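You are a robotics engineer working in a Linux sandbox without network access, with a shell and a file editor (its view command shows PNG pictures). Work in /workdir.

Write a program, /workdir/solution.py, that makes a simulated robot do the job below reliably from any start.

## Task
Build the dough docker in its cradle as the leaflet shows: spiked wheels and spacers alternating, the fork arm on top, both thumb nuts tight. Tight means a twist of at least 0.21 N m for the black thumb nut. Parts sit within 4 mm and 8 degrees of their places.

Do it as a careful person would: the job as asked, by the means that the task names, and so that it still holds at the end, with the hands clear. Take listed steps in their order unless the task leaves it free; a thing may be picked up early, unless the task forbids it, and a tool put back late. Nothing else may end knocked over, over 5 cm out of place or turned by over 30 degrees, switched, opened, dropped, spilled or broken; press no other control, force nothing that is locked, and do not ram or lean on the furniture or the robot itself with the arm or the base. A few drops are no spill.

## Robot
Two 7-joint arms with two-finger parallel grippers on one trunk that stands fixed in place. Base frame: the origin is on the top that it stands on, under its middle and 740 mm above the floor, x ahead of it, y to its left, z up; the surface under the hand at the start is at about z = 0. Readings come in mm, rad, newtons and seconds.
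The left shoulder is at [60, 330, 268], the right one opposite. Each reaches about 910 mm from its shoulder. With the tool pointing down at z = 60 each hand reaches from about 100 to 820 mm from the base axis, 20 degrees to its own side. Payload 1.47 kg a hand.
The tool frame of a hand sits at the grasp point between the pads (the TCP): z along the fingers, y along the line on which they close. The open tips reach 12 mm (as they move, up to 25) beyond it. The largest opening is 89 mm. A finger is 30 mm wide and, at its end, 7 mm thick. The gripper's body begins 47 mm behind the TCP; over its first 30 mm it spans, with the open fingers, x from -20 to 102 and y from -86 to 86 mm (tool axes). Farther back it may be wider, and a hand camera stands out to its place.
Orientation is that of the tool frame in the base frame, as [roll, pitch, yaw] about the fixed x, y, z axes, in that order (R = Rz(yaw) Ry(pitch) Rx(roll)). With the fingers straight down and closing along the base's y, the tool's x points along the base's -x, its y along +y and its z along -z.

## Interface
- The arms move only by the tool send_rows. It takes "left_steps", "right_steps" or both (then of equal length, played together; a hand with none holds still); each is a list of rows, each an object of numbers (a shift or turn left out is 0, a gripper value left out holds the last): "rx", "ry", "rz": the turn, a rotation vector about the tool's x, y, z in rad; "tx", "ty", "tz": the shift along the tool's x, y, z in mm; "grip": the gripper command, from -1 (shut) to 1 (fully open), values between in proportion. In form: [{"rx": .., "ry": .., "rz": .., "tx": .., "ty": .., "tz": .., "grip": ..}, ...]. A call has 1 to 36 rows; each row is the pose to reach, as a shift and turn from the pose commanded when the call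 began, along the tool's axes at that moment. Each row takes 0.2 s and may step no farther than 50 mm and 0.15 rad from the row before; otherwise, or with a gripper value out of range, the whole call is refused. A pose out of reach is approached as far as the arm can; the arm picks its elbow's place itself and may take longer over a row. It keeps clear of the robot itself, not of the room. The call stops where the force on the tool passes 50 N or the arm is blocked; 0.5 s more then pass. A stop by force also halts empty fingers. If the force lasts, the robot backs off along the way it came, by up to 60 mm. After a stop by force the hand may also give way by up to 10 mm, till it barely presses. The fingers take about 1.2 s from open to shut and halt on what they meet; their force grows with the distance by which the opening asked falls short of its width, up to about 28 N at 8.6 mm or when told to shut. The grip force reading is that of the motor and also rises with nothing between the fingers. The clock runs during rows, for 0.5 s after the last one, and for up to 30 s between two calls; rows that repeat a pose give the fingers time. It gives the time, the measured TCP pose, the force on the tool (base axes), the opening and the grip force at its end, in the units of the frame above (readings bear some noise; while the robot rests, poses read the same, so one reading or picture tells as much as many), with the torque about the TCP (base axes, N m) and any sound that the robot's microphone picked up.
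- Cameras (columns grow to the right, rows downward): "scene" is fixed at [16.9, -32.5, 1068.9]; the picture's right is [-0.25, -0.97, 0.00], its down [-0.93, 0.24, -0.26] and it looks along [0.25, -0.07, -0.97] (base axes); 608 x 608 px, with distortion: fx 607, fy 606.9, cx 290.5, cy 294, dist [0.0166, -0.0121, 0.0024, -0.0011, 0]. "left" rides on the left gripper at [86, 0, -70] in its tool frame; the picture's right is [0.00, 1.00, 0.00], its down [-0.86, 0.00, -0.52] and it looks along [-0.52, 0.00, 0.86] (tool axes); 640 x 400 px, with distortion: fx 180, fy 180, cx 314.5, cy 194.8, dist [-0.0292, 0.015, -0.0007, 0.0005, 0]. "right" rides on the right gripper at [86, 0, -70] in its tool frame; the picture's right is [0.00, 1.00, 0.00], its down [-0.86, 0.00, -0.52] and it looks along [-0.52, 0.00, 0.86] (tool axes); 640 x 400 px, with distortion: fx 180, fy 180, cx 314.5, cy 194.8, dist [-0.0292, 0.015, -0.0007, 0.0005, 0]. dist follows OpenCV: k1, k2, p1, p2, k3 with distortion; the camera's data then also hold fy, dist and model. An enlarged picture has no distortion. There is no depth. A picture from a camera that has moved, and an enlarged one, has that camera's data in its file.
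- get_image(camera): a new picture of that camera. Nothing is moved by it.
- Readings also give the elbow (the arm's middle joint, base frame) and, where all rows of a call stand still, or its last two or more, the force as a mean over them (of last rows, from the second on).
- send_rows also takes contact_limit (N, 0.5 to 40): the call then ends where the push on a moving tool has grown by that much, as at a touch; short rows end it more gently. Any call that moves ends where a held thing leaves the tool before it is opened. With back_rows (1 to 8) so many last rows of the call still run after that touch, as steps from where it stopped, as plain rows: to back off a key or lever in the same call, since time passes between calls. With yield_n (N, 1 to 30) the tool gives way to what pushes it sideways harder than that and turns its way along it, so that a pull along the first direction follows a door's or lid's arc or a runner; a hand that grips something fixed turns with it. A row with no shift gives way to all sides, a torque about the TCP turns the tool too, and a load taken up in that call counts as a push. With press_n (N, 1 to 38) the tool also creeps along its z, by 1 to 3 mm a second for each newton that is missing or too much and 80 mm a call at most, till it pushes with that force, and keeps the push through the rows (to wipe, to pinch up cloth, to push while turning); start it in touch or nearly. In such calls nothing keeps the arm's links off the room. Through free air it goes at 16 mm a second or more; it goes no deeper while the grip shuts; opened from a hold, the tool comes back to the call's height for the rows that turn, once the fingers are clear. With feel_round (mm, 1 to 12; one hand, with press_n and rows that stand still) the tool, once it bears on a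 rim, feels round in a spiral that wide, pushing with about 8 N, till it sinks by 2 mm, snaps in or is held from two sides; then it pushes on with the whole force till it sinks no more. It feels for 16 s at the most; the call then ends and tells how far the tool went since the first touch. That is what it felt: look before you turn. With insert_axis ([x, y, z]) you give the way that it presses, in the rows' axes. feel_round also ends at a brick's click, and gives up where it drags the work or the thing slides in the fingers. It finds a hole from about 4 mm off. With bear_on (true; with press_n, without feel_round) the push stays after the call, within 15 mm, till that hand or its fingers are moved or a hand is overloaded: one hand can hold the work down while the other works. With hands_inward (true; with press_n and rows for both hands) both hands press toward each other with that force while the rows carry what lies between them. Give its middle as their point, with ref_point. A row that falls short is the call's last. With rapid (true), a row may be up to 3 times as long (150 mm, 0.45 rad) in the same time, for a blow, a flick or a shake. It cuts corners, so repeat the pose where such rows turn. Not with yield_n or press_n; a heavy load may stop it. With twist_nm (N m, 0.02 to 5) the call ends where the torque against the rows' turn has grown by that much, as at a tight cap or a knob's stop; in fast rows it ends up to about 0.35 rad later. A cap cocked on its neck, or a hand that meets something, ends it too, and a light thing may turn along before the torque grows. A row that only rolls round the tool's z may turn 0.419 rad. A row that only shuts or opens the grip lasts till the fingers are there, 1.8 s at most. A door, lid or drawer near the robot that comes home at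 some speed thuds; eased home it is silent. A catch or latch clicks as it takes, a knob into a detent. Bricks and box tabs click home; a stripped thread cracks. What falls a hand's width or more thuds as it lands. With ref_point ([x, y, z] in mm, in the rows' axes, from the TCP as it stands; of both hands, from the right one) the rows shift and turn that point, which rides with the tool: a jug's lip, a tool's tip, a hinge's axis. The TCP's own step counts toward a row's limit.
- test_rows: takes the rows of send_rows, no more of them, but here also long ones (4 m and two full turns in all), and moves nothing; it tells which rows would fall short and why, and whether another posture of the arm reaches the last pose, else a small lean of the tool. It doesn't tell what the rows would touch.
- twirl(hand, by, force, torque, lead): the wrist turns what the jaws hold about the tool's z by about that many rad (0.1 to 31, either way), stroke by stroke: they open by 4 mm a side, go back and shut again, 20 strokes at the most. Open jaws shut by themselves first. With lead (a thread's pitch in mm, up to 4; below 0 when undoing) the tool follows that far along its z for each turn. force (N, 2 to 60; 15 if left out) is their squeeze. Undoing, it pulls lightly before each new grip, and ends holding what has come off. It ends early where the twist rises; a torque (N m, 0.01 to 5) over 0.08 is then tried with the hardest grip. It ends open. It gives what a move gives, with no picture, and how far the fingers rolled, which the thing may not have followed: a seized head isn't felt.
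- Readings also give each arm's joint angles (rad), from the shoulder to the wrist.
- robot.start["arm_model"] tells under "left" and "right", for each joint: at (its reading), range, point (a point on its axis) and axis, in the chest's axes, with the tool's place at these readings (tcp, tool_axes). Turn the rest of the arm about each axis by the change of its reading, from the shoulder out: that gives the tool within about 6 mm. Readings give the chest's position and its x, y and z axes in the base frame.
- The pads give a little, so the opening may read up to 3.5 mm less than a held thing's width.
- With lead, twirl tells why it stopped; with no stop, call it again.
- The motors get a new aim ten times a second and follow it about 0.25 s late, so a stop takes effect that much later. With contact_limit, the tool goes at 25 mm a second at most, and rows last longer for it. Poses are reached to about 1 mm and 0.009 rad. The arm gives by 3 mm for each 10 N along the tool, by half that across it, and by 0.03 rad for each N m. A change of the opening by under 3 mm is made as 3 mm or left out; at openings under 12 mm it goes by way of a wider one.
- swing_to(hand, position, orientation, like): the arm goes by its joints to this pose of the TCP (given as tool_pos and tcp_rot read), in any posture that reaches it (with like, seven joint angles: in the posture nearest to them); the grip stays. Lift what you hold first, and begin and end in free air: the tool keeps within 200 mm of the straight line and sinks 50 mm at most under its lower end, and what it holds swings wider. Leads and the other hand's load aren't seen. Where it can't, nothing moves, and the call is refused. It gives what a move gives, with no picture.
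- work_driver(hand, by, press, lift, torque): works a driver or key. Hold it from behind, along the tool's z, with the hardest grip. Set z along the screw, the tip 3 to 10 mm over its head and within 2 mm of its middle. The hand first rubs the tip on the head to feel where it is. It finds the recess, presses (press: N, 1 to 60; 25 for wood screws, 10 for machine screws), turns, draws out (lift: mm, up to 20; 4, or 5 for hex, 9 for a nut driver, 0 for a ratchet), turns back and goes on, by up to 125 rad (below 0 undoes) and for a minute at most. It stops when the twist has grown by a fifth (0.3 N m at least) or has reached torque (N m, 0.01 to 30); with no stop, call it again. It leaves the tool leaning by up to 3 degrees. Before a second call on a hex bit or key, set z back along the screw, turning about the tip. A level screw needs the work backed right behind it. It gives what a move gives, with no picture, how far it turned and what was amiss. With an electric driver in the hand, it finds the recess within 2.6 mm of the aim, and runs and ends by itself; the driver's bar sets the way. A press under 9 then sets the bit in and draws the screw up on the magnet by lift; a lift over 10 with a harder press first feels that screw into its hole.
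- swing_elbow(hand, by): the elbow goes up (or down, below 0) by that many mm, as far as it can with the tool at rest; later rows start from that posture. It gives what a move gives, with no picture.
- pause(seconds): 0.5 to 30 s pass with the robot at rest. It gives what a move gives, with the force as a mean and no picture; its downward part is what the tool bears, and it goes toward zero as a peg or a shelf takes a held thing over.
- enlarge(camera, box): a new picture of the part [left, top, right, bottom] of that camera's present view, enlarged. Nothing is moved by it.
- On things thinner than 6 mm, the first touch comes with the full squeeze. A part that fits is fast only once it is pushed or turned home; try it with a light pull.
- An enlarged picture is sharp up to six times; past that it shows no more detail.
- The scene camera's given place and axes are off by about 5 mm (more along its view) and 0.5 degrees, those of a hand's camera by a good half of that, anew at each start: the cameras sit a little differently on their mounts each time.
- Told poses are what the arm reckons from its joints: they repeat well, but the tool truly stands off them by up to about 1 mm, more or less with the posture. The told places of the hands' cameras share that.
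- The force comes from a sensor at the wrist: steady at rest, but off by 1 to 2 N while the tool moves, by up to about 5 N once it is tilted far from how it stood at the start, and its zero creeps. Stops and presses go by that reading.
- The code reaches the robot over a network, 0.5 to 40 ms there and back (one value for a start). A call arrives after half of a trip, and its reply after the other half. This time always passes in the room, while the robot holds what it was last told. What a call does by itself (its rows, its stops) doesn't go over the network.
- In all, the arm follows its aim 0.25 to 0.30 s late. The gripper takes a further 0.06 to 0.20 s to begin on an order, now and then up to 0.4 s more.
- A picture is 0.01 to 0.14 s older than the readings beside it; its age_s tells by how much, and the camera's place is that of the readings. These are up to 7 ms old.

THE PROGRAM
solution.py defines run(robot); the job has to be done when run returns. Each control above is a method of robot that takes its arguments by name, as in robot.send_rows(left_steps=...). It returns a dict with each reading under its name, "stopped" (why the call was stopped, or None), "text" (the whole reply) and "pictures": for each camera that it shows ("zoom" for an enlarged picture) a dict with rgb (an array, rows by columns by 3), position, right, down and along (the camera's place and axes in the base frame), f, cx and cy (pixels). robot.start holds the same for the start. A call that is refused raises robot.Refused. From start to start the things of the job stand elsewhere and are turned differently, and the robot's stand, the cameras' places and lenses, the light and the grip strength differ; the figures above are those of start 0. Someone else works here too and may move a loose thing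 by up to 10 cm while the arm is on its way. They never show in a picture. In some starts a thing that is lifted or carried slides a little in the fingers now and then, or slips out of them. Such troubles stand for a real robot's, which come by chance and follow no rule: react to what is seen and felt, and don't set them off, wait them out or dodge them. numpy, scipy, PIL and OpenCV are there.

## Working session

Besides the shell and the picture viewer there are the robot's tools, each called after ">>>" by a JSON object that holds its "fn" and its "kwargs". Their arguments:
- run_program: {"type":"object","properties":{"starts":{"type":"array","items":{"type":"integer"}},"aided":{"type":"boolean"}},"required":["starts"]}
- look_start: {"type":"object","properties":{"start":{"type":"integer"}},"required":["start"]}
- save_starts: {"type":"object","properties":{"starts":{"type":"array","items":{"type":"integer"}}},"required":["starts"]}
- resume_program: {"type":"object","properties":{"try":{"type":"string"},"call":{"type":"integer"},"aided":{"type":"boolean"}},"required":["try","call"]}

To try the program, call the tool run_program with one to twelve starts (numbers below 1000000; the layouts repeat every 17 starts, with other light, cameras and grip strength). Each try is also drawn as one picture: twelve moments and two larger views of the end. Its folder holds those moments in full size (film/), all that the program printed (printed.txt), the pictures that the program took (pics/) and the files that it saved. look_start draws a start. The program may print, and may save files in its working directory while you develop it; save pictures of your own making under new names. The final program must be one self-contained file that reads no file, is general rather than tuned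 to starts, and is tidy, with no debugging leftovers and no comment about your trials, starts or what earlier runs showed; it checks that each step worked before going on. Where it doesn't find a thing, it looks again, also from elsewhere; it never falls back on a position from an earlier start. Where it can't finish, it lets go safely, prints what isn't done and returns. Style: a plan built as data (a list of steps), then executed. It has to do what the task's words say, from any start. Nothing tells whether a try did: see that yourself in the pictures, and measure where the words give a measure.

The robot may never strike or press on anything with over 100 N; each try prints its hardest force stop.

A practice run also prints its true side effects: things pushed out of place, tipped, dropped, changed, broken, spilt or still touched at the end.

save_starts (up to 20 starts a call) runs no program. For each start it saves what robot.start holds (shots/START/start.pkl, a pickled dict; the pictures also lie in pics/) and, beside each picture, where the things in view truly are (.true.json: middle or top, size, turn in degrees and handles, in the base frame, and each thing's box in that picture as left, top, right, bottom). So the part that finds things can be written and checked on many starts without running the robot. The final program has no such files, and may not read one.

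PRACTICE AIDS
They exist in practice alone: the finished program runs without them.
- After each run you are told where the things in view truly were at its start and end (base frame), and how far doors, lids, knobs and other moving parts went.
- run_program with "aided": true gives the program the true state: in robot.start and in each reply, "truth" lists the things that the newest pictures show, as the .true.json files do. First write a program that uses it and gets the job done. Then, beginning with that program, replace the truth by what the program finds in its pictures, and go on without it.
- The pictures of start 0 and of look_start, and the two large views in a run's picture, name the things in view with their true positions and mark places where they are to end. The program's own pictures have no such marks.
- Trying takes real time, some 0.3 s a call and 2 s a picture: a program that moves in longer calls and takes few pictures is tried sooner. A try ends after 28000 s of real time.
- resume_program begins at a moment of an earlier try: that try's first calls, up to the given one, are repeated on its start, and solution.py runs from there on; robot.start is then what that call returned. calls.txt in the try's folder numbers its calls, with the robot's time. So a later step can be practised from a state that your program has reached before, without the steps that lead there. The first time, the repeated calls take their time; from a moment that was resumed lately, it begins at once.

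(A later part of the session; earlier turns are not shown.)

```bash
cd /workdir && ls && wc -l src/*.py
```

```text
build.py
cap.log
cap.py
cap12.log
cap2.py
cap2a.log
cap2b.log
cap4.log
core.py
cs.py
d2.py
dev.py
dims.py
drop.py
e1.py
e10.py
e11.py
e12.py
e2.py
e3.py
e4.py
e5.py
e6.py
e7.py
e8.py
e9.py
e_res.py
e_tmp.py
ed.py
fallen.pkl
fixture.py
held.pkl
held_cases.py
lib0.py
m0.py
m1.py
m2.py
mendL2.pkl
mendR2.pkl
mont.py
new12.txt
o1.txt
o2.txt
old12.txt
p20.py
pics
push.pkl
replay.py
runs
seen.pkl
seen_cases.py
sheet.py
shots
solution.py
spy.py
src
src_v1
src_v10
src_v11
src_v12
src_v2
src_v3
src_v4
src_v5
src_v6
src_v7
src_v8
src_v9
start0
t1.py
t10.py
t11.py
t12.py
t13.py
t14.py
t15.py
t16.py
t17.py
t18.py
t19.py
t2.py
t20.py
t21.py
t22.py
t23.py
t24.py
t25.py
t26.out
t26.py
t27.py
t28.py
t29.py
t3.py
t30.py
t31.py
t32.py
t33.py
t34.py
t4.py
t40.png
t40.py
t41.png
t41.py
t42.py
t43.png
t43.py
t44.png
t44.py
t45.png
t46.py
t47.py
t48.py
t49.py
t5.py
t50.py
t51.py
t52.py
t53.py
t54.py
t55.py
t6.py
t60.png
t60.py
t61.png
t61.py
t62.py
t63.png
t63.py
t64.py
t65.py
t66.py
t67.py
t68.py
t69.py
t7.py
t70.py
t71.py
t72.py
t73.py
t74.py
t8.py
t9.py
taps.py
tr.sh
v
   115 src/a_base.py
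   100 src/b_shapes.py
   176 src/c_parts.py
   143 src/d_view.py
   246 src/e_fit.py
   275 src/f_arm.py
   231 src/g_pilot.py
   190 src/h_scout.py
   520 src/i_fitter.py
    29 src/j_plan.py
  2025 total
```

```bash
cd /workdir && cat src/c_parts.py && cat src/h_scout.py
```

```text
# ---------------------------------------------------------------- the parts

@dataclass(eq=False)
class Grip:
    """A way to hold a part, in the part's axes."""
    width: float            # between the jaws
    bite: float             # how far the tips reach past the point held
    point: tuple = (0, 0, 0)
    heading: float = 0.0
    lean: float = 0.0
    spread: float = 0.0     # how far to either side of the point held the pads meet the part

    def tool(self, turn=0.0):
        """The tool's pose, with the grip turned about the part's z."""
        return (upright(0, turn) @ tool_pose(self.point, self.heading, self.lean)
                @ pose((0, 0, self.bite - tip_reach(self.width))))


@dataclass(eq=False)
class Shape:
    """What a kind of thing looks like and how much room it takes, in its own frame."""
    name: str
    solids: list                # hide its own edges
    edges: np.ndarray
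    count: int = 1
    rim: list = ()              # take up room as well
    holder: list = ()           # what it stands on at first
    period: float = 2 * math.pi  # it looks the same after this turn about z; 0 for any turn
    reversible: bool = False
    face: float = None          # the height of the edges that give it away from above
    tint: str = None            # the colour that gives it away
    floors: tuple = ()          # heights that it may rest on
    tilts: tuple = ()           # tilts, in degrees, that it may rest at
    grips: list = ()            # from which it can be fitted, the best first

    def __post_init__(self):
        self.bulk = [*self.solids, *self.rim]
        self.hull = np.vstack([solid.skin(max(solid.half) / 4) for solid in self.bulk])
        self.size = float(np.linalg.norm(self.hull, axis=1).max())
        self.turns = np.arange(0, 2 * math.pi - 0.01, self.period or math.pi / 12)

    def foot(self, frame):
        """The height of its lowest point in that pose."""
        return float(apply(frame, self.hull)[:, 2].min())

    def has_room(self, frame, solids):
        """Whether its middle, in that pose, lies outside all the solids."""
        return is_clear(apply(frame, [self.hull.mean(0)]), solids, 2)

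    def gap(self, frame):
        """How far it hovers, in that pose, above the nearest of its floors."""
        return min((self.foot(frame) - floor for floor in self.floors), key=abs)


BOARD_TOP = 14.0
PERCHES = (18.0, 23.0, 32.0)    # the tops of the stands, the cradle's plate and the parts, where a dropped part may lie
AXLE, POST = pose((-85, 0, 0)), pose((-25, 0, 0))
COLLAR_TOP, SHOULDER, STUD_TOP, HANDLE_HEIGHT = 11.0, 137.6, 154.6, 74.0
HANDLE_MIDDLE = pose((48.5, 0, HANDLE_HEIGHT), (0, math.pi / 2, 0))
FOOT, HEEL = np.array([-55, 0, 0]), np.array([-10, 0, 0])       # the middle and the rear end of the frame's foot
TIPPED = turned_about(HEEL, (0, 0.518, 0))      # how the frame stands by itself, on its heel and its handle's end
POCKET_DEPTH = 8.0
LEAFLET = Solid(pose((256, 295, 115), (0, 0.52, 0)), np.array([8.0, 214, 154]))     # from the board's middle


def model_handle():
    edges = [flanks((0, 0, -45.5), (0, 0, 45.5), (13.5, 13.5), 10), ring(13.5, -47.5, 16), ring(13.5, 47.5, 16)]
    return Shape("handle", [cylinder(13.5, (-47.5, 47.5))], np.vstack(edges))


def model_frame():
    solids = [box((-100, -10), (-13, 13), (0, 7.2)), cylinder(10.5, (0, COLLAR_TOP), AXLE),
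              HANDLE.solids[0].at(HANDLE_MIDDLE), cylinder(9.5, (-51.5, 51.5), HANDLE_MIDDLE),
              cylinder(5, (-73.5, -48.5), HANDLE_MIDDLE)]
    edges = [rectangle((-99.5, -10.5), (-12.5, 12.5), 7.6, (10, 5)), placed(AXLE, ring(10.5, COLLAR_TOP, 16)),
             placed(HANDLE_MIDDLE, HANDLE.edges)]
    for column, radius in ((AXLE, 6.0), (POST, 7.0)):
        solids += [cylinder(radius, (0, SHOULDER - 1), column), cylinder(3, (SHOULDER - 1, STUD_TOP - 1), column)]
        edges.append(placed(column, flanks((0, 0, 15), (0, 0, 134), (radius, radius), 8), ring(2, STUD_TOP, 16),
                            flanks((0, 0, 140), (0, 0, 153), (3, 3), 3), ring(radius, SHOULDER - 1, 16),
                            ring(radius - 1, SHOULDER, 16)))
    stand = [box((-115, 90), (-80, 25), (-4, 0)), box((58, 78), (-14, 14), (0, 60))]
    studs = [cylinder(3.5, (SHOULDER - 1, STUD_TOP), column) for column in (AXLE, POST)]
    return Shape("frame", solids, np.vstack(edges), rim=studs, holder=stand, tint="blue", floors=(18, 23, BOARD_TOP),
                 grips=[Grip(27.0, 13.0, (8, 0, 78), lean=lean) for lean in (0.58, 0.3, 0.8, 0.16)])


def model_cradle():
    """The cradle, with the middle of its pocket's floor as the origin."""
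    rest = (112.3, 127.3)
    solids = [box((-90.2, 159.8), (-50, 50), (-9, 0)), box(rest, (-19.7, 19.7), (0, 60))]
    edges = [rectangle((-89.4, 159.0), (-49.2, 49.2), 0, (14, 7))]
    for side in (1, -1):
        solids += [box((-52, 52), (14 * side, 20 * side), (0, POCKET_DEPTH)),
                   box((46 * side, 52 * side), (-20, 20), (0, POCKET_DEPTH)),
                   box(rest, (15 * side, 19.7 * side), (60, 74))]
        edges += [rectangle(rest, (15 * side, 19.7 * side), 74, (3, 1)),
                  *(stroke((x, 19.7 * side, 3), (x, 19.7 * side, 71), 6) for x in rest)]
    for length, width in ((51.9, 19.9), (46.0, 14.0)):
        edges += [rectangle((-length, length), (-width, width), z, (12, 6)) for z in (0, 7.8)]
    return Shape("cradle", solids, np.vstack(edges), face=7.8, floors=(BOARD_TOP,))


def model_wheel():
    spike = np.vstack([flanks((18.5, 0, 0), (26, 0, 0), (3.2, 2.3), 2), stroke((28.5, -1, 0), (28.5, 1, 0), 1)])
    edges = [ring(17, 4.3), ring(6.5, 4.3, 16), *(placed(upright(0, k * math.pi / 6), spike) for k in range(12))]
    peg = [box((-30, 30), (-30, 30), (-17, -13)), cylinder(10, (-13, -5)), cylinder(5.5, (-5, 5))]
    return Shape("spiked wheel", [cylinder(17, (-4.3, 4.3))], np.vstack(edges), 7,
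                 rim=[cylinder(28.5, (-2, 2)), cylinder(16, (-5, 5))], holder=peg, period=math.pi / 6,
                 reversible=True, face=0.0, floors=(26, BOARD_TOP, 0), tilts=(15, 30, 50),
                 grips=[Grip(54.7, bite, heading=math.pi / 12, spread=7.4) for bite in (5.0, 3.0)])


def model_spacer():
    edges = [flanks((0, 0, -3.8), (0, 0, 3.8), (12.5, 12.5), 3)]
    for side in (1, -1):
        edges += [ring(12.5, 3.8 * side), ring(11.8, 4.5 * side), ring(7.2, 4.5 * side, 16), ring(6.5, 3.8 * side, 16)]
    return Shape("spacer", [cylinder(12.5, (-3.8, 3.8))], np.vstack(edges), 6, rim=[cylinder(11.8, (-4.5, 4.5))],
                 period=0, reversible=True, tint="blue", floors=(BOARD_TOP, 0), tilts=(22, 45, 68, 90),
                 grips=[Grip(25.0, 3.0)])


def model_fork():
    edges = [rectangle((-44.6, 44.6), (-12.6, 12.6), 3, (10, 4)),
             *(placed(pose((x, 0, 0)), ring(4, 3, 20)) for x in (-30, 30))]
    rails = [box((x - 3, x + 3), (-19, 19), (-11, -3)) for x in (-15, 15)]
    return Shape("fork arm", [box((-45, 45), (-13, 13), (-3, 3))], np.vstack(edges), holder=rails, period=math.pi,
                 reversible=True, face=3.0, floors=(26, BOARD_TOP, 0), tilts=(15, 30), grips=[Grip(26.0, 2.0)])


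def model_nut():
    edges = [ring(14.3, 8.5), ring(4, 8.5, 16), ring(14.3, -4.5), flanks((0, 0, -4), (0, 0, 8), (14.8, 14.8), 4),
             ring(6.7, -8.3, 16), flanks((0, 0, -8), (0, 0, -5), (7.2, 7.2), 2)]
    return Shape("thumb nut", [cylinder(14.3, (-4.5, 8.5)), cylinder(6.7, (-8.3, -4.5))], np.vstack(edges), 2,
                 rim=[cylinder(14.9, (-4, 8))], period=0, face=8.5, tint="dark", floors=(BOARD_TOP, 0),
                 tilts=(22, 45, 68, 90, 120, 150, 180), grips=[Grip(30.0, 4.0)])


def model_board():
    """The work board, with its top's middle as the origin; its holder is the room around it."""
    room = [box((-900, 900), (-1200, 1400), (-100, -BOARD_TOP)), box((-900, 900), (-900, -565), (-100, 1500)),
            box((365, 900), (-1200, 1400), (-100, 1500)), box((-300, 900), (817, 1400), (-100, 500)),
            cylinder(130, (-20, 30), pose((-15, 717, 0))), LEAFLET]
    return Shape("board", [box((-160, 160), (-440, 440), (-BOARD_TOP, 0))],
                 rectangle((-160, 160), (-440, 440), 0, (20, 50)), holder=room)


HANDLE = model_handle()
FRAME, CRADLE, WHEEL, SPACER, FORK, NUT, BOARD = (model() for model in (
    model_frame, model_cradle, model_wheel, model_spacer, model_fork, model_nut, model_board))


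@dataclass(eq=False)
class Thing:
    """A thing whose pose is known."""
    shape: Shape
    frame: np.ndarray
    width: float = 0.0      # between the jaws, while it is held

    @property
    def position(self):
        return self.frame[:3, 3]

    @property
    def lies_flat(self):
        return abs(self.frame[2, 2]) > 0.99

    @property
    def solids(self):
        return [solid.at(self.frame) for solid in self.shape.bulk]

    @property
    def hull(self):
        return apply(self.frame, self.shape.hull)


# ---------------------------------------------------------------- finding things

KINDS = (CRADLE, FRAME, WHEEL, SPACER, FORK, NUT)
TILE = grid(np.linspace(-150, 150, 5), np.linspace(-160, 160, 5), [0])


class Scout:
    """Finds the things with the hands' cameras and keeps the bench's knowledge of them fresh."""

    def __init__(self, robot, bench, pilot):
        self.robot, self.bench, self.pilot = robot, bench, pilot
        self.surveyed = False

    def look(self, arm, thing, points=None, margin=16.0):
        """A view of a thing from where the hand is, framing all of it or just some points."""
        points = thing.hull if points is None else points
        around = points[::5, None] + margin * compass(np.arange(4) * math.pi / 2)
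        return arm.look(around.reshape(-1, 3)).behind(self.bench.screens(thing))

    def views_of(self, thing):
        """Goes to see a thing from two sides, as far as that can be done."""
        views, arms = [], self.bench.arms
        for _ in range(2):
            arm = self.pilot.go_and_see(thing.hull, self.bench.screens(thing), arms, [view.eye for view in views])
            if arm:
                views.append(self.look(arm, thing))
                arms = [arm]
        return views

    def tiles(self, middles):
        """Goes to see the area round each point; returns the arm, its view and the area for each."""
        tiles = []
        for middle in middles:
            area = apply(upright((*middle[:2], BOARD_TOP), yaw_of(self.bench.board)), TILE)
            arm = self.pilot.go_and_see(area, self.bench.screens(), self.bench.arms, height=290.0)
            if arm:
                tiles.append((arm, arm.look(area), area))
        return tiles

    def sweep(self, rows=(-110, 90), columns=(-375, -125, 125, 375)):
        """Tiles over the whole board and the top around it."""
        middles = [(x, y, 0) for index, y in enumerate(columns) for x in rows[::(-1) ** index]]
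        return self.tiles(apply(self.bench.board, middles))

    def hints(self, shape, sightings, flat_only):
        """Poses at which a shape seems to lie among the spots seen, the likeliest first."""
        found = []
        for spot, view in sightings:
            if all(level_distance(thing.position, spot[:3, 3]) > shape.size for thing in self.bench.all_of(shape)):
                score, frame = recognise(shape, spot, [view], flat_only=flat_only)
                if score > (SURE if flat_only else HINT):
                    found.append(((score - HINT) * view.shows(apply(frame, shape.hull)).mean() ** 2, frame))
        say('hints', shape.name, flat_only, [(round(s, 2), f[:3, 3].round().tolist()) for s, f in sorted(found, key=lambda e: -e[0])][:14])
        return [frame for _, frame in sorted(found, key=lambda entry: -entry[0])]

    def sightings(self, shape, tiles):
        """The spots in the tiles at which a shape may lie, even on top of a small part, each with its view."""
        small = [thing for thing in self.bench.things if thing.shape not in (shape, FRAME, CRADLE)]
        return [(spot, view.behind(self.bench.screens(Thing(shape, spot)))) for _, view, area in tiles
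                for spot in spots(shape, view.behind(self.bench.screens(*small)), area)]

    def examine(self, shape, guess):
        """Looks at a likely place from two sides; returns the support and the pose that the shape has there."""
        views = self.views_of(Thing(shape, guess))
        if not views:
            return 0.0, guess
        score, frame = recognise(shape, guess, views, radius=12)
        score *= min(np.mean([view.shows(apply(frame, shape.hull)) for view in views]) / 0.65, 1)
        say('EXAMINE', shape.name, round(score, 2), frame[:3, 3], 'yaw %.1f tilt %.1f' % (math.degrees(yaw_of(frame)), math.degrees(tilt_of(frame))))
        return score, frame

    def note(self, shape, score, frame):
        if score > SURE and shape.has_room(frame, self.bench.solids()) and self.bench.missing(shape) > 0:
            self.bench.add(Thing(shape, frame))

    def find(self, shape, tiles):
        """Examines the places where the tiles seem to show a shape, until none of its kind is missing.
        A doubtful find counts only if no better one turns up."""
        tried, doubtful, sightings = [], [], self.sightings(shape, tiles)
        weights = ((1,), (5 * (shape.size > 100),))
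        for flat_only in (True, False):
            for guess in self.hints(shape, sightings, flat_only):
                is_new = all(np.linalg.norm(twist_between(other, guess) * weights) > 12 for other in tried)
                if is_new and shape.has_room(guess, self.bench.solids()):
                    tried.append(guess)
                    score, frame = self.examine(shape, guess)
                    if score > CLEAR or score > SURE and tilt_of(frame) < 0.05 and abs(shape.gap(frame)) < 4:
                        self.note(shape, score, frame)
                    else:
                        doubtful.append((score, frame))
                if self.bench.missing(shape) <= 0:
                    return
        for score, frame in sorted(doubtful, key=lambda entry: -entry[0]):
            self.note(shape, score, frame)

    def search(self, *rounds):
        """Looks for whatever is missing: in the given rounds of tiles, then all over from two sets of viewpoints."""
        for take_tiles in (*rounds, lambda: self.sweep((-210, -10, 170), (-480, -240, 0, 240, 480)), self.sweep):
            wanted = [shape for shape in KINDS if self.bench.missing(shape) > 0]
            if wanted:
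                tiles = take_tiles()
                for shape in wanted:
                    self.find(shape, tiles)

    def search_near(self, place):
        self.search(lambda: self.tiles([place]), self.sweep)

    def calibrate(self, arm, guess):
        """Works out how the hand's camera truly sits, from six views of the cradle; returns the cradle's pose."""
        cradle, views, fits = Thing(CRADLE, guess), [], []
        for index in range(6):
            if self.pilot.go_and_see(cradle.hull, self.bench.rig, [arm], [view.eye for view in views[-1:]],
                                     heading=index * math.pi / 3, height=(255.0, 330.0)[index % 2]):
                views.append(self.look(arm, cradle))
        for turn in (0, math.pi):
            copies = [copy.copy(view) for view in views]
            level = upright((*guess[:2, 3], BOARD_TOP - CRADLE.foot(np.eye(4))), yaw_of(guess) + turn)
            frame, mend = fit(CRADLE, level, copies, LYING * (1, 1, 0, 1, 1, 1), 8.0, CAMERA_PLAY)
            fits.append((support(CRADLE, frame, copies), frame, mend))
        score, frame, mend = max(fits, key=lambda entry: entry[0])
        say('CALIBRATE', arm.name, [round(f[0], 2) for f in fits], frame[:3, 3], 'tilt %.2f' % math.degrees(tilt_of(frame)), mend[:3, 3], np.degrees(turn_of(mend)))
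        if score < SURE + 0.1:
            raise Trouble(f"the {arm.name} camera's views of the cradle do not agree")
        arm.mend = arm.mend @ mend
        return frame

    def level(self):
        """Corrects the cameras' heights, so that the things that lie flat rest on their floors."""
        gaps = [thing.shape.gap(upright(thing.position)) for thing in self.bench.things if tilt_of(thing.frame) < 0.05]
        gap = float(np.median(gaps + [0.0]))
        say('LEVEL', gap, np.array(gaps))
        for item in self.bench.things + self.bench.holders:
            item.frame = shifted(item.frame, -gap * UP)
        for arm in self.bench.arms:
            arm.mend = inverse(arm.mount) @ pose((0, 0, gap)) @ arm.mount @ arm.mend

    def find_board(self):
        """The board's pose. While too little of it shows, the hands turn their cameras another way."""
        views = []
        for turn, enough in ((0.0, 0.58), (1.2, 0.5), (1.2, 0.3)):
            for arm in self.bench.arms if turn else ():
                with contextlib.suppress(NoWay):
                    arm.glide(arm.aim @ upright(0, -math.copysign(turn, arm.roll)))
            views += [View(self.robot.get_image(camera=camera)["pictures"][camera])
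                      for camera in ("scene", "left", "right")]
            share, board = board_pose(views)
            say('BROWN', share, board[:3, 3])
            if share > enough:
                return board
        raise Trouble("the board is not to be seen")

    def survey(self):
        """Finds the board, tunes both cameras and finds all the things."""
        bench = self.bench
        bench.things, bench.holders = [], []
        for arm in bench.arms:
            arm.mend = np.eye(4)
        bench.board = self.find_board()
        self.pilot.choose_parking()
        tiles = self.sweep()
        guesses = self.hints(CRADLE, self.sightings(CRADLE, tiles), flat_only=False)
        if not guesses:
            raise Trouble("the cradle is not to be seen")
        for arm in sorted(bench.arms, key=lambda arm: arm.parked):
            guesses[0] = self.calibrate(arm, guesses[0])
        bench.add(Thing(CRADLE, guesses[0]))
        for arm, view, _ in tiles:
            view.frame = view.frame @ arm.mend
        bench.board = fit(BOARD, bench.board, [view.behind(bench.rig) for _, view, _ in tiles], BOARD_PLAY, 25)[0]
        say('BOARD', bench.board[:3, 3], math.degrees(yaw_of(bench.board)))
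        self.search(lambda: tiles)
        self.level()
        self.surveyed = True

    def follow(self, thing, views):
        """Refines a thing's pose from the views, or else from the last that shows it well. Forgets the thing
        if it is not in that one."""
        shape = thing.shape
        frame = best_match(shape, [thing.frame], level_shifts(6), views, SETTLED)[1]
        witness = max(views[::-1], key=lambda view: min(view.outline(shape, frame)[2].mean(), 0.25))
        say('follow', shape.name, round(support(shape, frame, [witness]), 2), frame[:3, 3], 'by', frame[:3, 3] - thing.position, np.degrees(twist_between(thing.frame, frame)[1]))
        if support(shape, frame, [witness]) < (FAIR if witness is views[0] else HINT):
            score, frame = best_fit(shape, [frame], [witness], SETTLED)
            say('alone', round(score, 2), frame[:3, 3])
            if score < SURE:
                self.bench.things.remove(thing)
                raise Trouble(f"the {shape.name} is no longer where it was")
        thing.frame = frame
```

```bash
cd /workdir && cat src/b_shapes.py src/d_view.py
```

```text
# ---------------------------------------------------------------- solids and their edges

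@dataclass
class Solid:
    """A box, or a cylinder about its z, given by its middle's pose and its half sizes."""
    frame: np.ndarray
    half: np.ndarray
    round: bool = False

    def at(self, frame):
        return Solid(frame @ self.frame, self.half, self.round)

    def local(self, points):
        return (points - self.frame[:3, 3]) @ self.frame[:3, :3]

    def distance(self, points):
        """The points' distances from the surface, below 0 inside."""
        local = np.abs(self.local(points))
        if self.round:
            local = np.stack([np.hypot(local[..., 0], local[..., 1]), local[..., 2]], -1)
        over = local - self.half[-local.shape[-1]:]
        return np.linalg.norm(np.maximum(over, 0), axis=-1) + np.minimum(over.max(-1), 0)

    def hides(self, eye, points, swell):
        """Which points lie behind this solid, grown by `swell`, as seen from the eye."""
        start = self.local(eye)
        way = self.local(points) - start + 1e-9
        half = self.half + swell
        near, far = np.sort([(-half - start) / way, (half - start) / way], axis=0)
        enter, leave = np.maximum(near.max(-1), 0), np.minimum(far.min(-1), 1)
        if self.round:
            square = (way[:, :2] ** 2).sum(-1)
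            middle = -(way[:, :2] @ start[:2]) / square
            spread = np.sqrt(np.maximum(middle ** 2 - (start[:2] @ start[:2] - half[0] ** 2) / square, 0))
            enter, leave = np.maximum(enter, middle - spread), np.minimum(leave, middle + spread)
        return enter < leave

    def skin(self, spacing):
        """Points spread over the surface."""
        counts = np.ceil(2 * self.half / spacing).astype(int) + 1
        points = grid(*(np.linspace(-1, 1, count) for count in counts))
        points = points[np.abs(points).max(1) == 1]
        if self.round:
            points[:, :2] /= np.maximum(np.linalg.norm(points[:, :2], axis=1, keepdims=True), 1)
        return apply(self.frame, points * self.half)


def box(x, y, z):
    spans = np.sort(np.array([x, y, z], float))
    return Solid(pose(spans.mean(1)), (spans[:, 1] - spans[:, 0]) / 2)


def cylinder(radius, z, frame=np.eye(4)):
    return Solid(frame @ pose((0, 0, np.mean(z))), np.array([radius, radius, (z[1] - z[0]) / 2]), True)


def rod(start, end, radius):
    way = end - start
    turn = unit(np.cross(UP, way) + 1e-9) * math.acos(unit(way)[2])
    return cylinder(radius, (0, np.linalg.norm(way)), pose(start, turn))


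def is_clear(points, solids, margin=0.3):
    """Whether all the points keep a margin from all the solids."""
    few = points[::max(len(points) // 400, 1)]
    middle = few.mean(0)
    radius = np.linalg.norm(few - middle, axis=1).max()
    return not any(solid.distance(middle) < radius + margin + 30 and solid.distance(few).min() < margin + 30
                   and solid.distance(points).min() < margin for solid in solids)


# A sample of an edge is a row of seven: a point, the edge's direction there and a radius. With a
# radius the point lies on the axis of something round, whose outline shows that far beside it.

def ring(radius, z, count=24):
    angles = np.arange(count) * 2 * math.pi / count
    return np.column_stack([radius * compass(angles) + z * UP, compass(angles + math.pi / 2), np.zeros(count)])


def stroke(start, end, count, radii=(0, 0)):
    start, end = np.array(start, float), np.array(end, float)
    parts = (np.arange(count)[:, None] + 0.5) / count
    return np.column_stack([start + parts * (end - start), np.tile(unit(end - start), (count, 1)),
                            radii[0] + parts * (radii[1] - radii[0])])


def flanks(start, end, radii, count):
    return np.vstack([stroke(start, end, count, side * np.array(radii)) for side in (1, -1)])


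def rectangle(x, y, z, counts):
    corners = [(x[0], y[0], z), (x[1], y[0], z), (x[1], y[1], z), (x[0], y[1], z)]
    return np.vstack([stroke(corners[side - 1], corners[side], counts[1 - side % 2]) for side in range(4)])


def placed(frame, *edges):
    edges = np.vstack(edges)
    return np.column_stack([apply(frame, edges[:, :3]), edges[:, 3:6] @ frame[:3, :3].T, edges[:, 6]])


# ---------------------------------------------------------------- pictures

FAINT_EDGE = 0.08


def camera_frame(picture):
    """The told pose of a picture's camera: x to the right, y down, z along its view."""
    result = np.eye(4)
    axes = np.column_stack([picture["right"], picture["down"], picture["along"]])
    result[:3, :3] = Rotation.from_matrix(axes).as_matrix()
    result[:3, 3] = picture["position"]
    return result


def lookup(image, pixels):
    """An image's values at pixels given in an array of rows by columns by 2."""
    return cv2.remap(image, pixels.astype(np.float32), None, cv2.INTER_LINEAR, borderMode=cv2.BORDER_REPLICATE)


def slant_field(image, sigma):
    """Each pixel's edge normal at twice its angle, as long as the edge is clear (0 to 1)."""
    dx, dy = (cv2.Sobel(image, -1, *order, scale=1 / 8) for order in ((1, 0), (0, 1)))
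    xx, yy, xy = (dx * dx).sum(-1), (dy * dy).sum(-1), (dx * dy).sum(-1)
    faint = (FAINT_EDGE * (image.mean(-1) + 20) / (2 * sigma + 1)) ** 2
    return np.dstack([xx - yy, 2 * xy]) / (xx + yy + faint)[..., None]


def slant(directions):
    """What slant_field holds on a clear edge that runs in the given direction."""
    x, y = unit(directions).T
    return np.column_stack([y * y - x * x, -2 * x * y])


class View:
    """A picture, its camera's pose, and the solids known to stand in front of the camera."""

    def __init__(self, picture, mend=np.eye(4), screens=()):
        self.rgb = picture["rgb"]
        self.frame = camera_frame(picture) @ mend
        self.focal = np.array([picture["f"], picture.get("fy", picture["f"])])
        self.middle = np.array([picture["cx"], picture["cy"]])
        self.distortion = picture.get("dist")
        self.size = np.array(self.rgb.shape[1::-1])
        self.screens = list(screens)
        self.blurred, self.slants = {}, {}

    @property
    def eye(self):
        return self.frame[:3, 3]

    def project(self, points):
        local = (np.asarray(points, float) - self.eye) @ self.frame[:3, :3]
        flat = local[..., :2] / np.maximum(local[..., 2:], 1e-3)
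        if self.distortion is not None:
            square = np.minimum((flat ** 2).sum(-1, keepdims=True), 5.0)
            flat = flat * (1 + self.distortion[0] * square + self.distortion[1] * square ** 2)
        return self.middle + self.focal * flat

    def grain(self, point):
        """The size of a pixel at a point."""
        return max(float((point - self.eye) @ self.frame[:3, 2]), 1.0) / self.focal[0]

    def shows(self, points):
        pixels = self.project(points)
        seen = ((pixels > 3) & (pixels < self.size - 4)).all(-1)
        rays = unit(points - self.eye)
        for screen in self.screens:
            middle = screen.frame[:3, 3] - self.eye
            tangent = middle @ middle - screen.half @ screen.half
            near = seen & (rays @ middle > (math.sqrt(tangent) if tangent > 0 else -np.inf))
            if near.any():
                seen[near] = ~screen.hides(self.eye, points[near], 0.7)
        return seen

    def behind(self, screens):
        """The same view with more solids in front of the camera."""
        view = copy.copy(self)
        view.screens = self.screens + screens
        return view

    def blur(self, pixels):
        """The picture blurred by about that many pixels, and the exact number."""
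        sigma = 2 ** (round(2 * math.log2(max(pixels, 0.7))) / 2)
        if sigma not in self.blurred:
            self.blurred[sigma] = cv2.GaussianBlur(self.rgb.astype(np.float32), (0, 0), sigma)
        return self.blurred[sigma], sigma

    def colour(self, points):
        return np.median(lookup(self.blur(0)[0], self.project(points)[None])[0], axis=0)

    def onto(self, point, height):
        """Where the line of sight through a point meets a height."""
        return self.eye + (point - self.eye) * (height - self.eye[2]) / (point[2] - self.eye[2])

    def from_above(self, xs, ys, height):
        """The picture redrawn on a level lattice (rows along y), and where it is valid."""
        points = grid(xs, ys, [height])
        pixels = self.project(points).reshape(len(xs), len(ys), 2).transpose(1, 0, 2)
        return lookup(self.blur(0)[0], pixels), self.shows(points).reshape(len(xs), len(ys)).T

    def outline(self, shape, frame):
        """The visible edge points of a shape, and the way across the edge at each."""
        edges = placed(frame, shape.edges)
        across = np.cross(edges[:, 3:6], unit(edges[:, :3] - self.eye))
        seen = np.linalg.norm(across, axis=1) > 0.15
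        across = unit(across + 1e-9)
        points = edges[:, :3] + across * edges[:, 6:]
        seen &= self.shows(points)
        for solid in shape.solids:
            seen &= ~solid.at(frame).hides(self.eye, points, -0.25)
        return points, across, seen

    def edges_near(self, points, across, reach):
        """For each point, how far across the likeliest edge lies, and how clear it is from 0 to 1."""
        grain = self.grain(points.mean(0))
        step = max(reach / 8, grain / 2)
        image, sigma = self.blur(0.8 * step / grain)
        offsets = np.arange(-10, 11) * step
        profile = lookup(image, self.project(points[:, None] + across[:, None] * offsets[:, None]))
        slope = np.linalg.norm(profile[:, 2:] - profile[:, :-2], axis=-1)
        contrast = slope * (sigma + 0.5) * grain / step / (profile.mean((1, 2))[:, None] + 20)
        clear = (contrast ** 2 / (contrast ** 2 + FAINT_EDGE ** 2))[:, 1:-1]
        before, here, after = slope[:, :-2], slope[:, 1:-1], slope[:, 2:]
        peaks = (here > before) & (here >= after)
        where = offsets[2:-2] + step * (before - after) / np.minimum(2 * (before + after) - 4 * here, -1e-6)
        merit = peaks * clear * np.sqrt(here) * np.exp(-(offsets[2:-2] / (6 * step)) ** 2)
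        best = np.arange(len(points)), merit.argmax(1)
        return (where * peaks)[best], (clear * peaks)[best]

    def agreement(self, shape, frame, shifts, scale):
        """For each shift of a shape, how well the picture's edges run along its outline, up to 1."""
        points, across, seen = self.outline(shape, frame)
        if seen.sum() < 8:
            return np.zeros(len(shifts))
        points, along = points[seen], np.cross(unit(points - self.eye), across)[seen]
        image, sigma = self.blur(scale / self.grain(frame[:3, 3]))
        if sigma not in self.slants:
            self.slants[sigma] = slant_field(image, sigma)
        wanted = slant(self.project(points + 0.1 * along) - self.project(points))
        found = lookup(self.slants[sigma], self.project(points + shifts[:, None]))
        return np.einsum("spk,pk->s", found, wanted) / max(len(points), 0.3 * len(seen))
```

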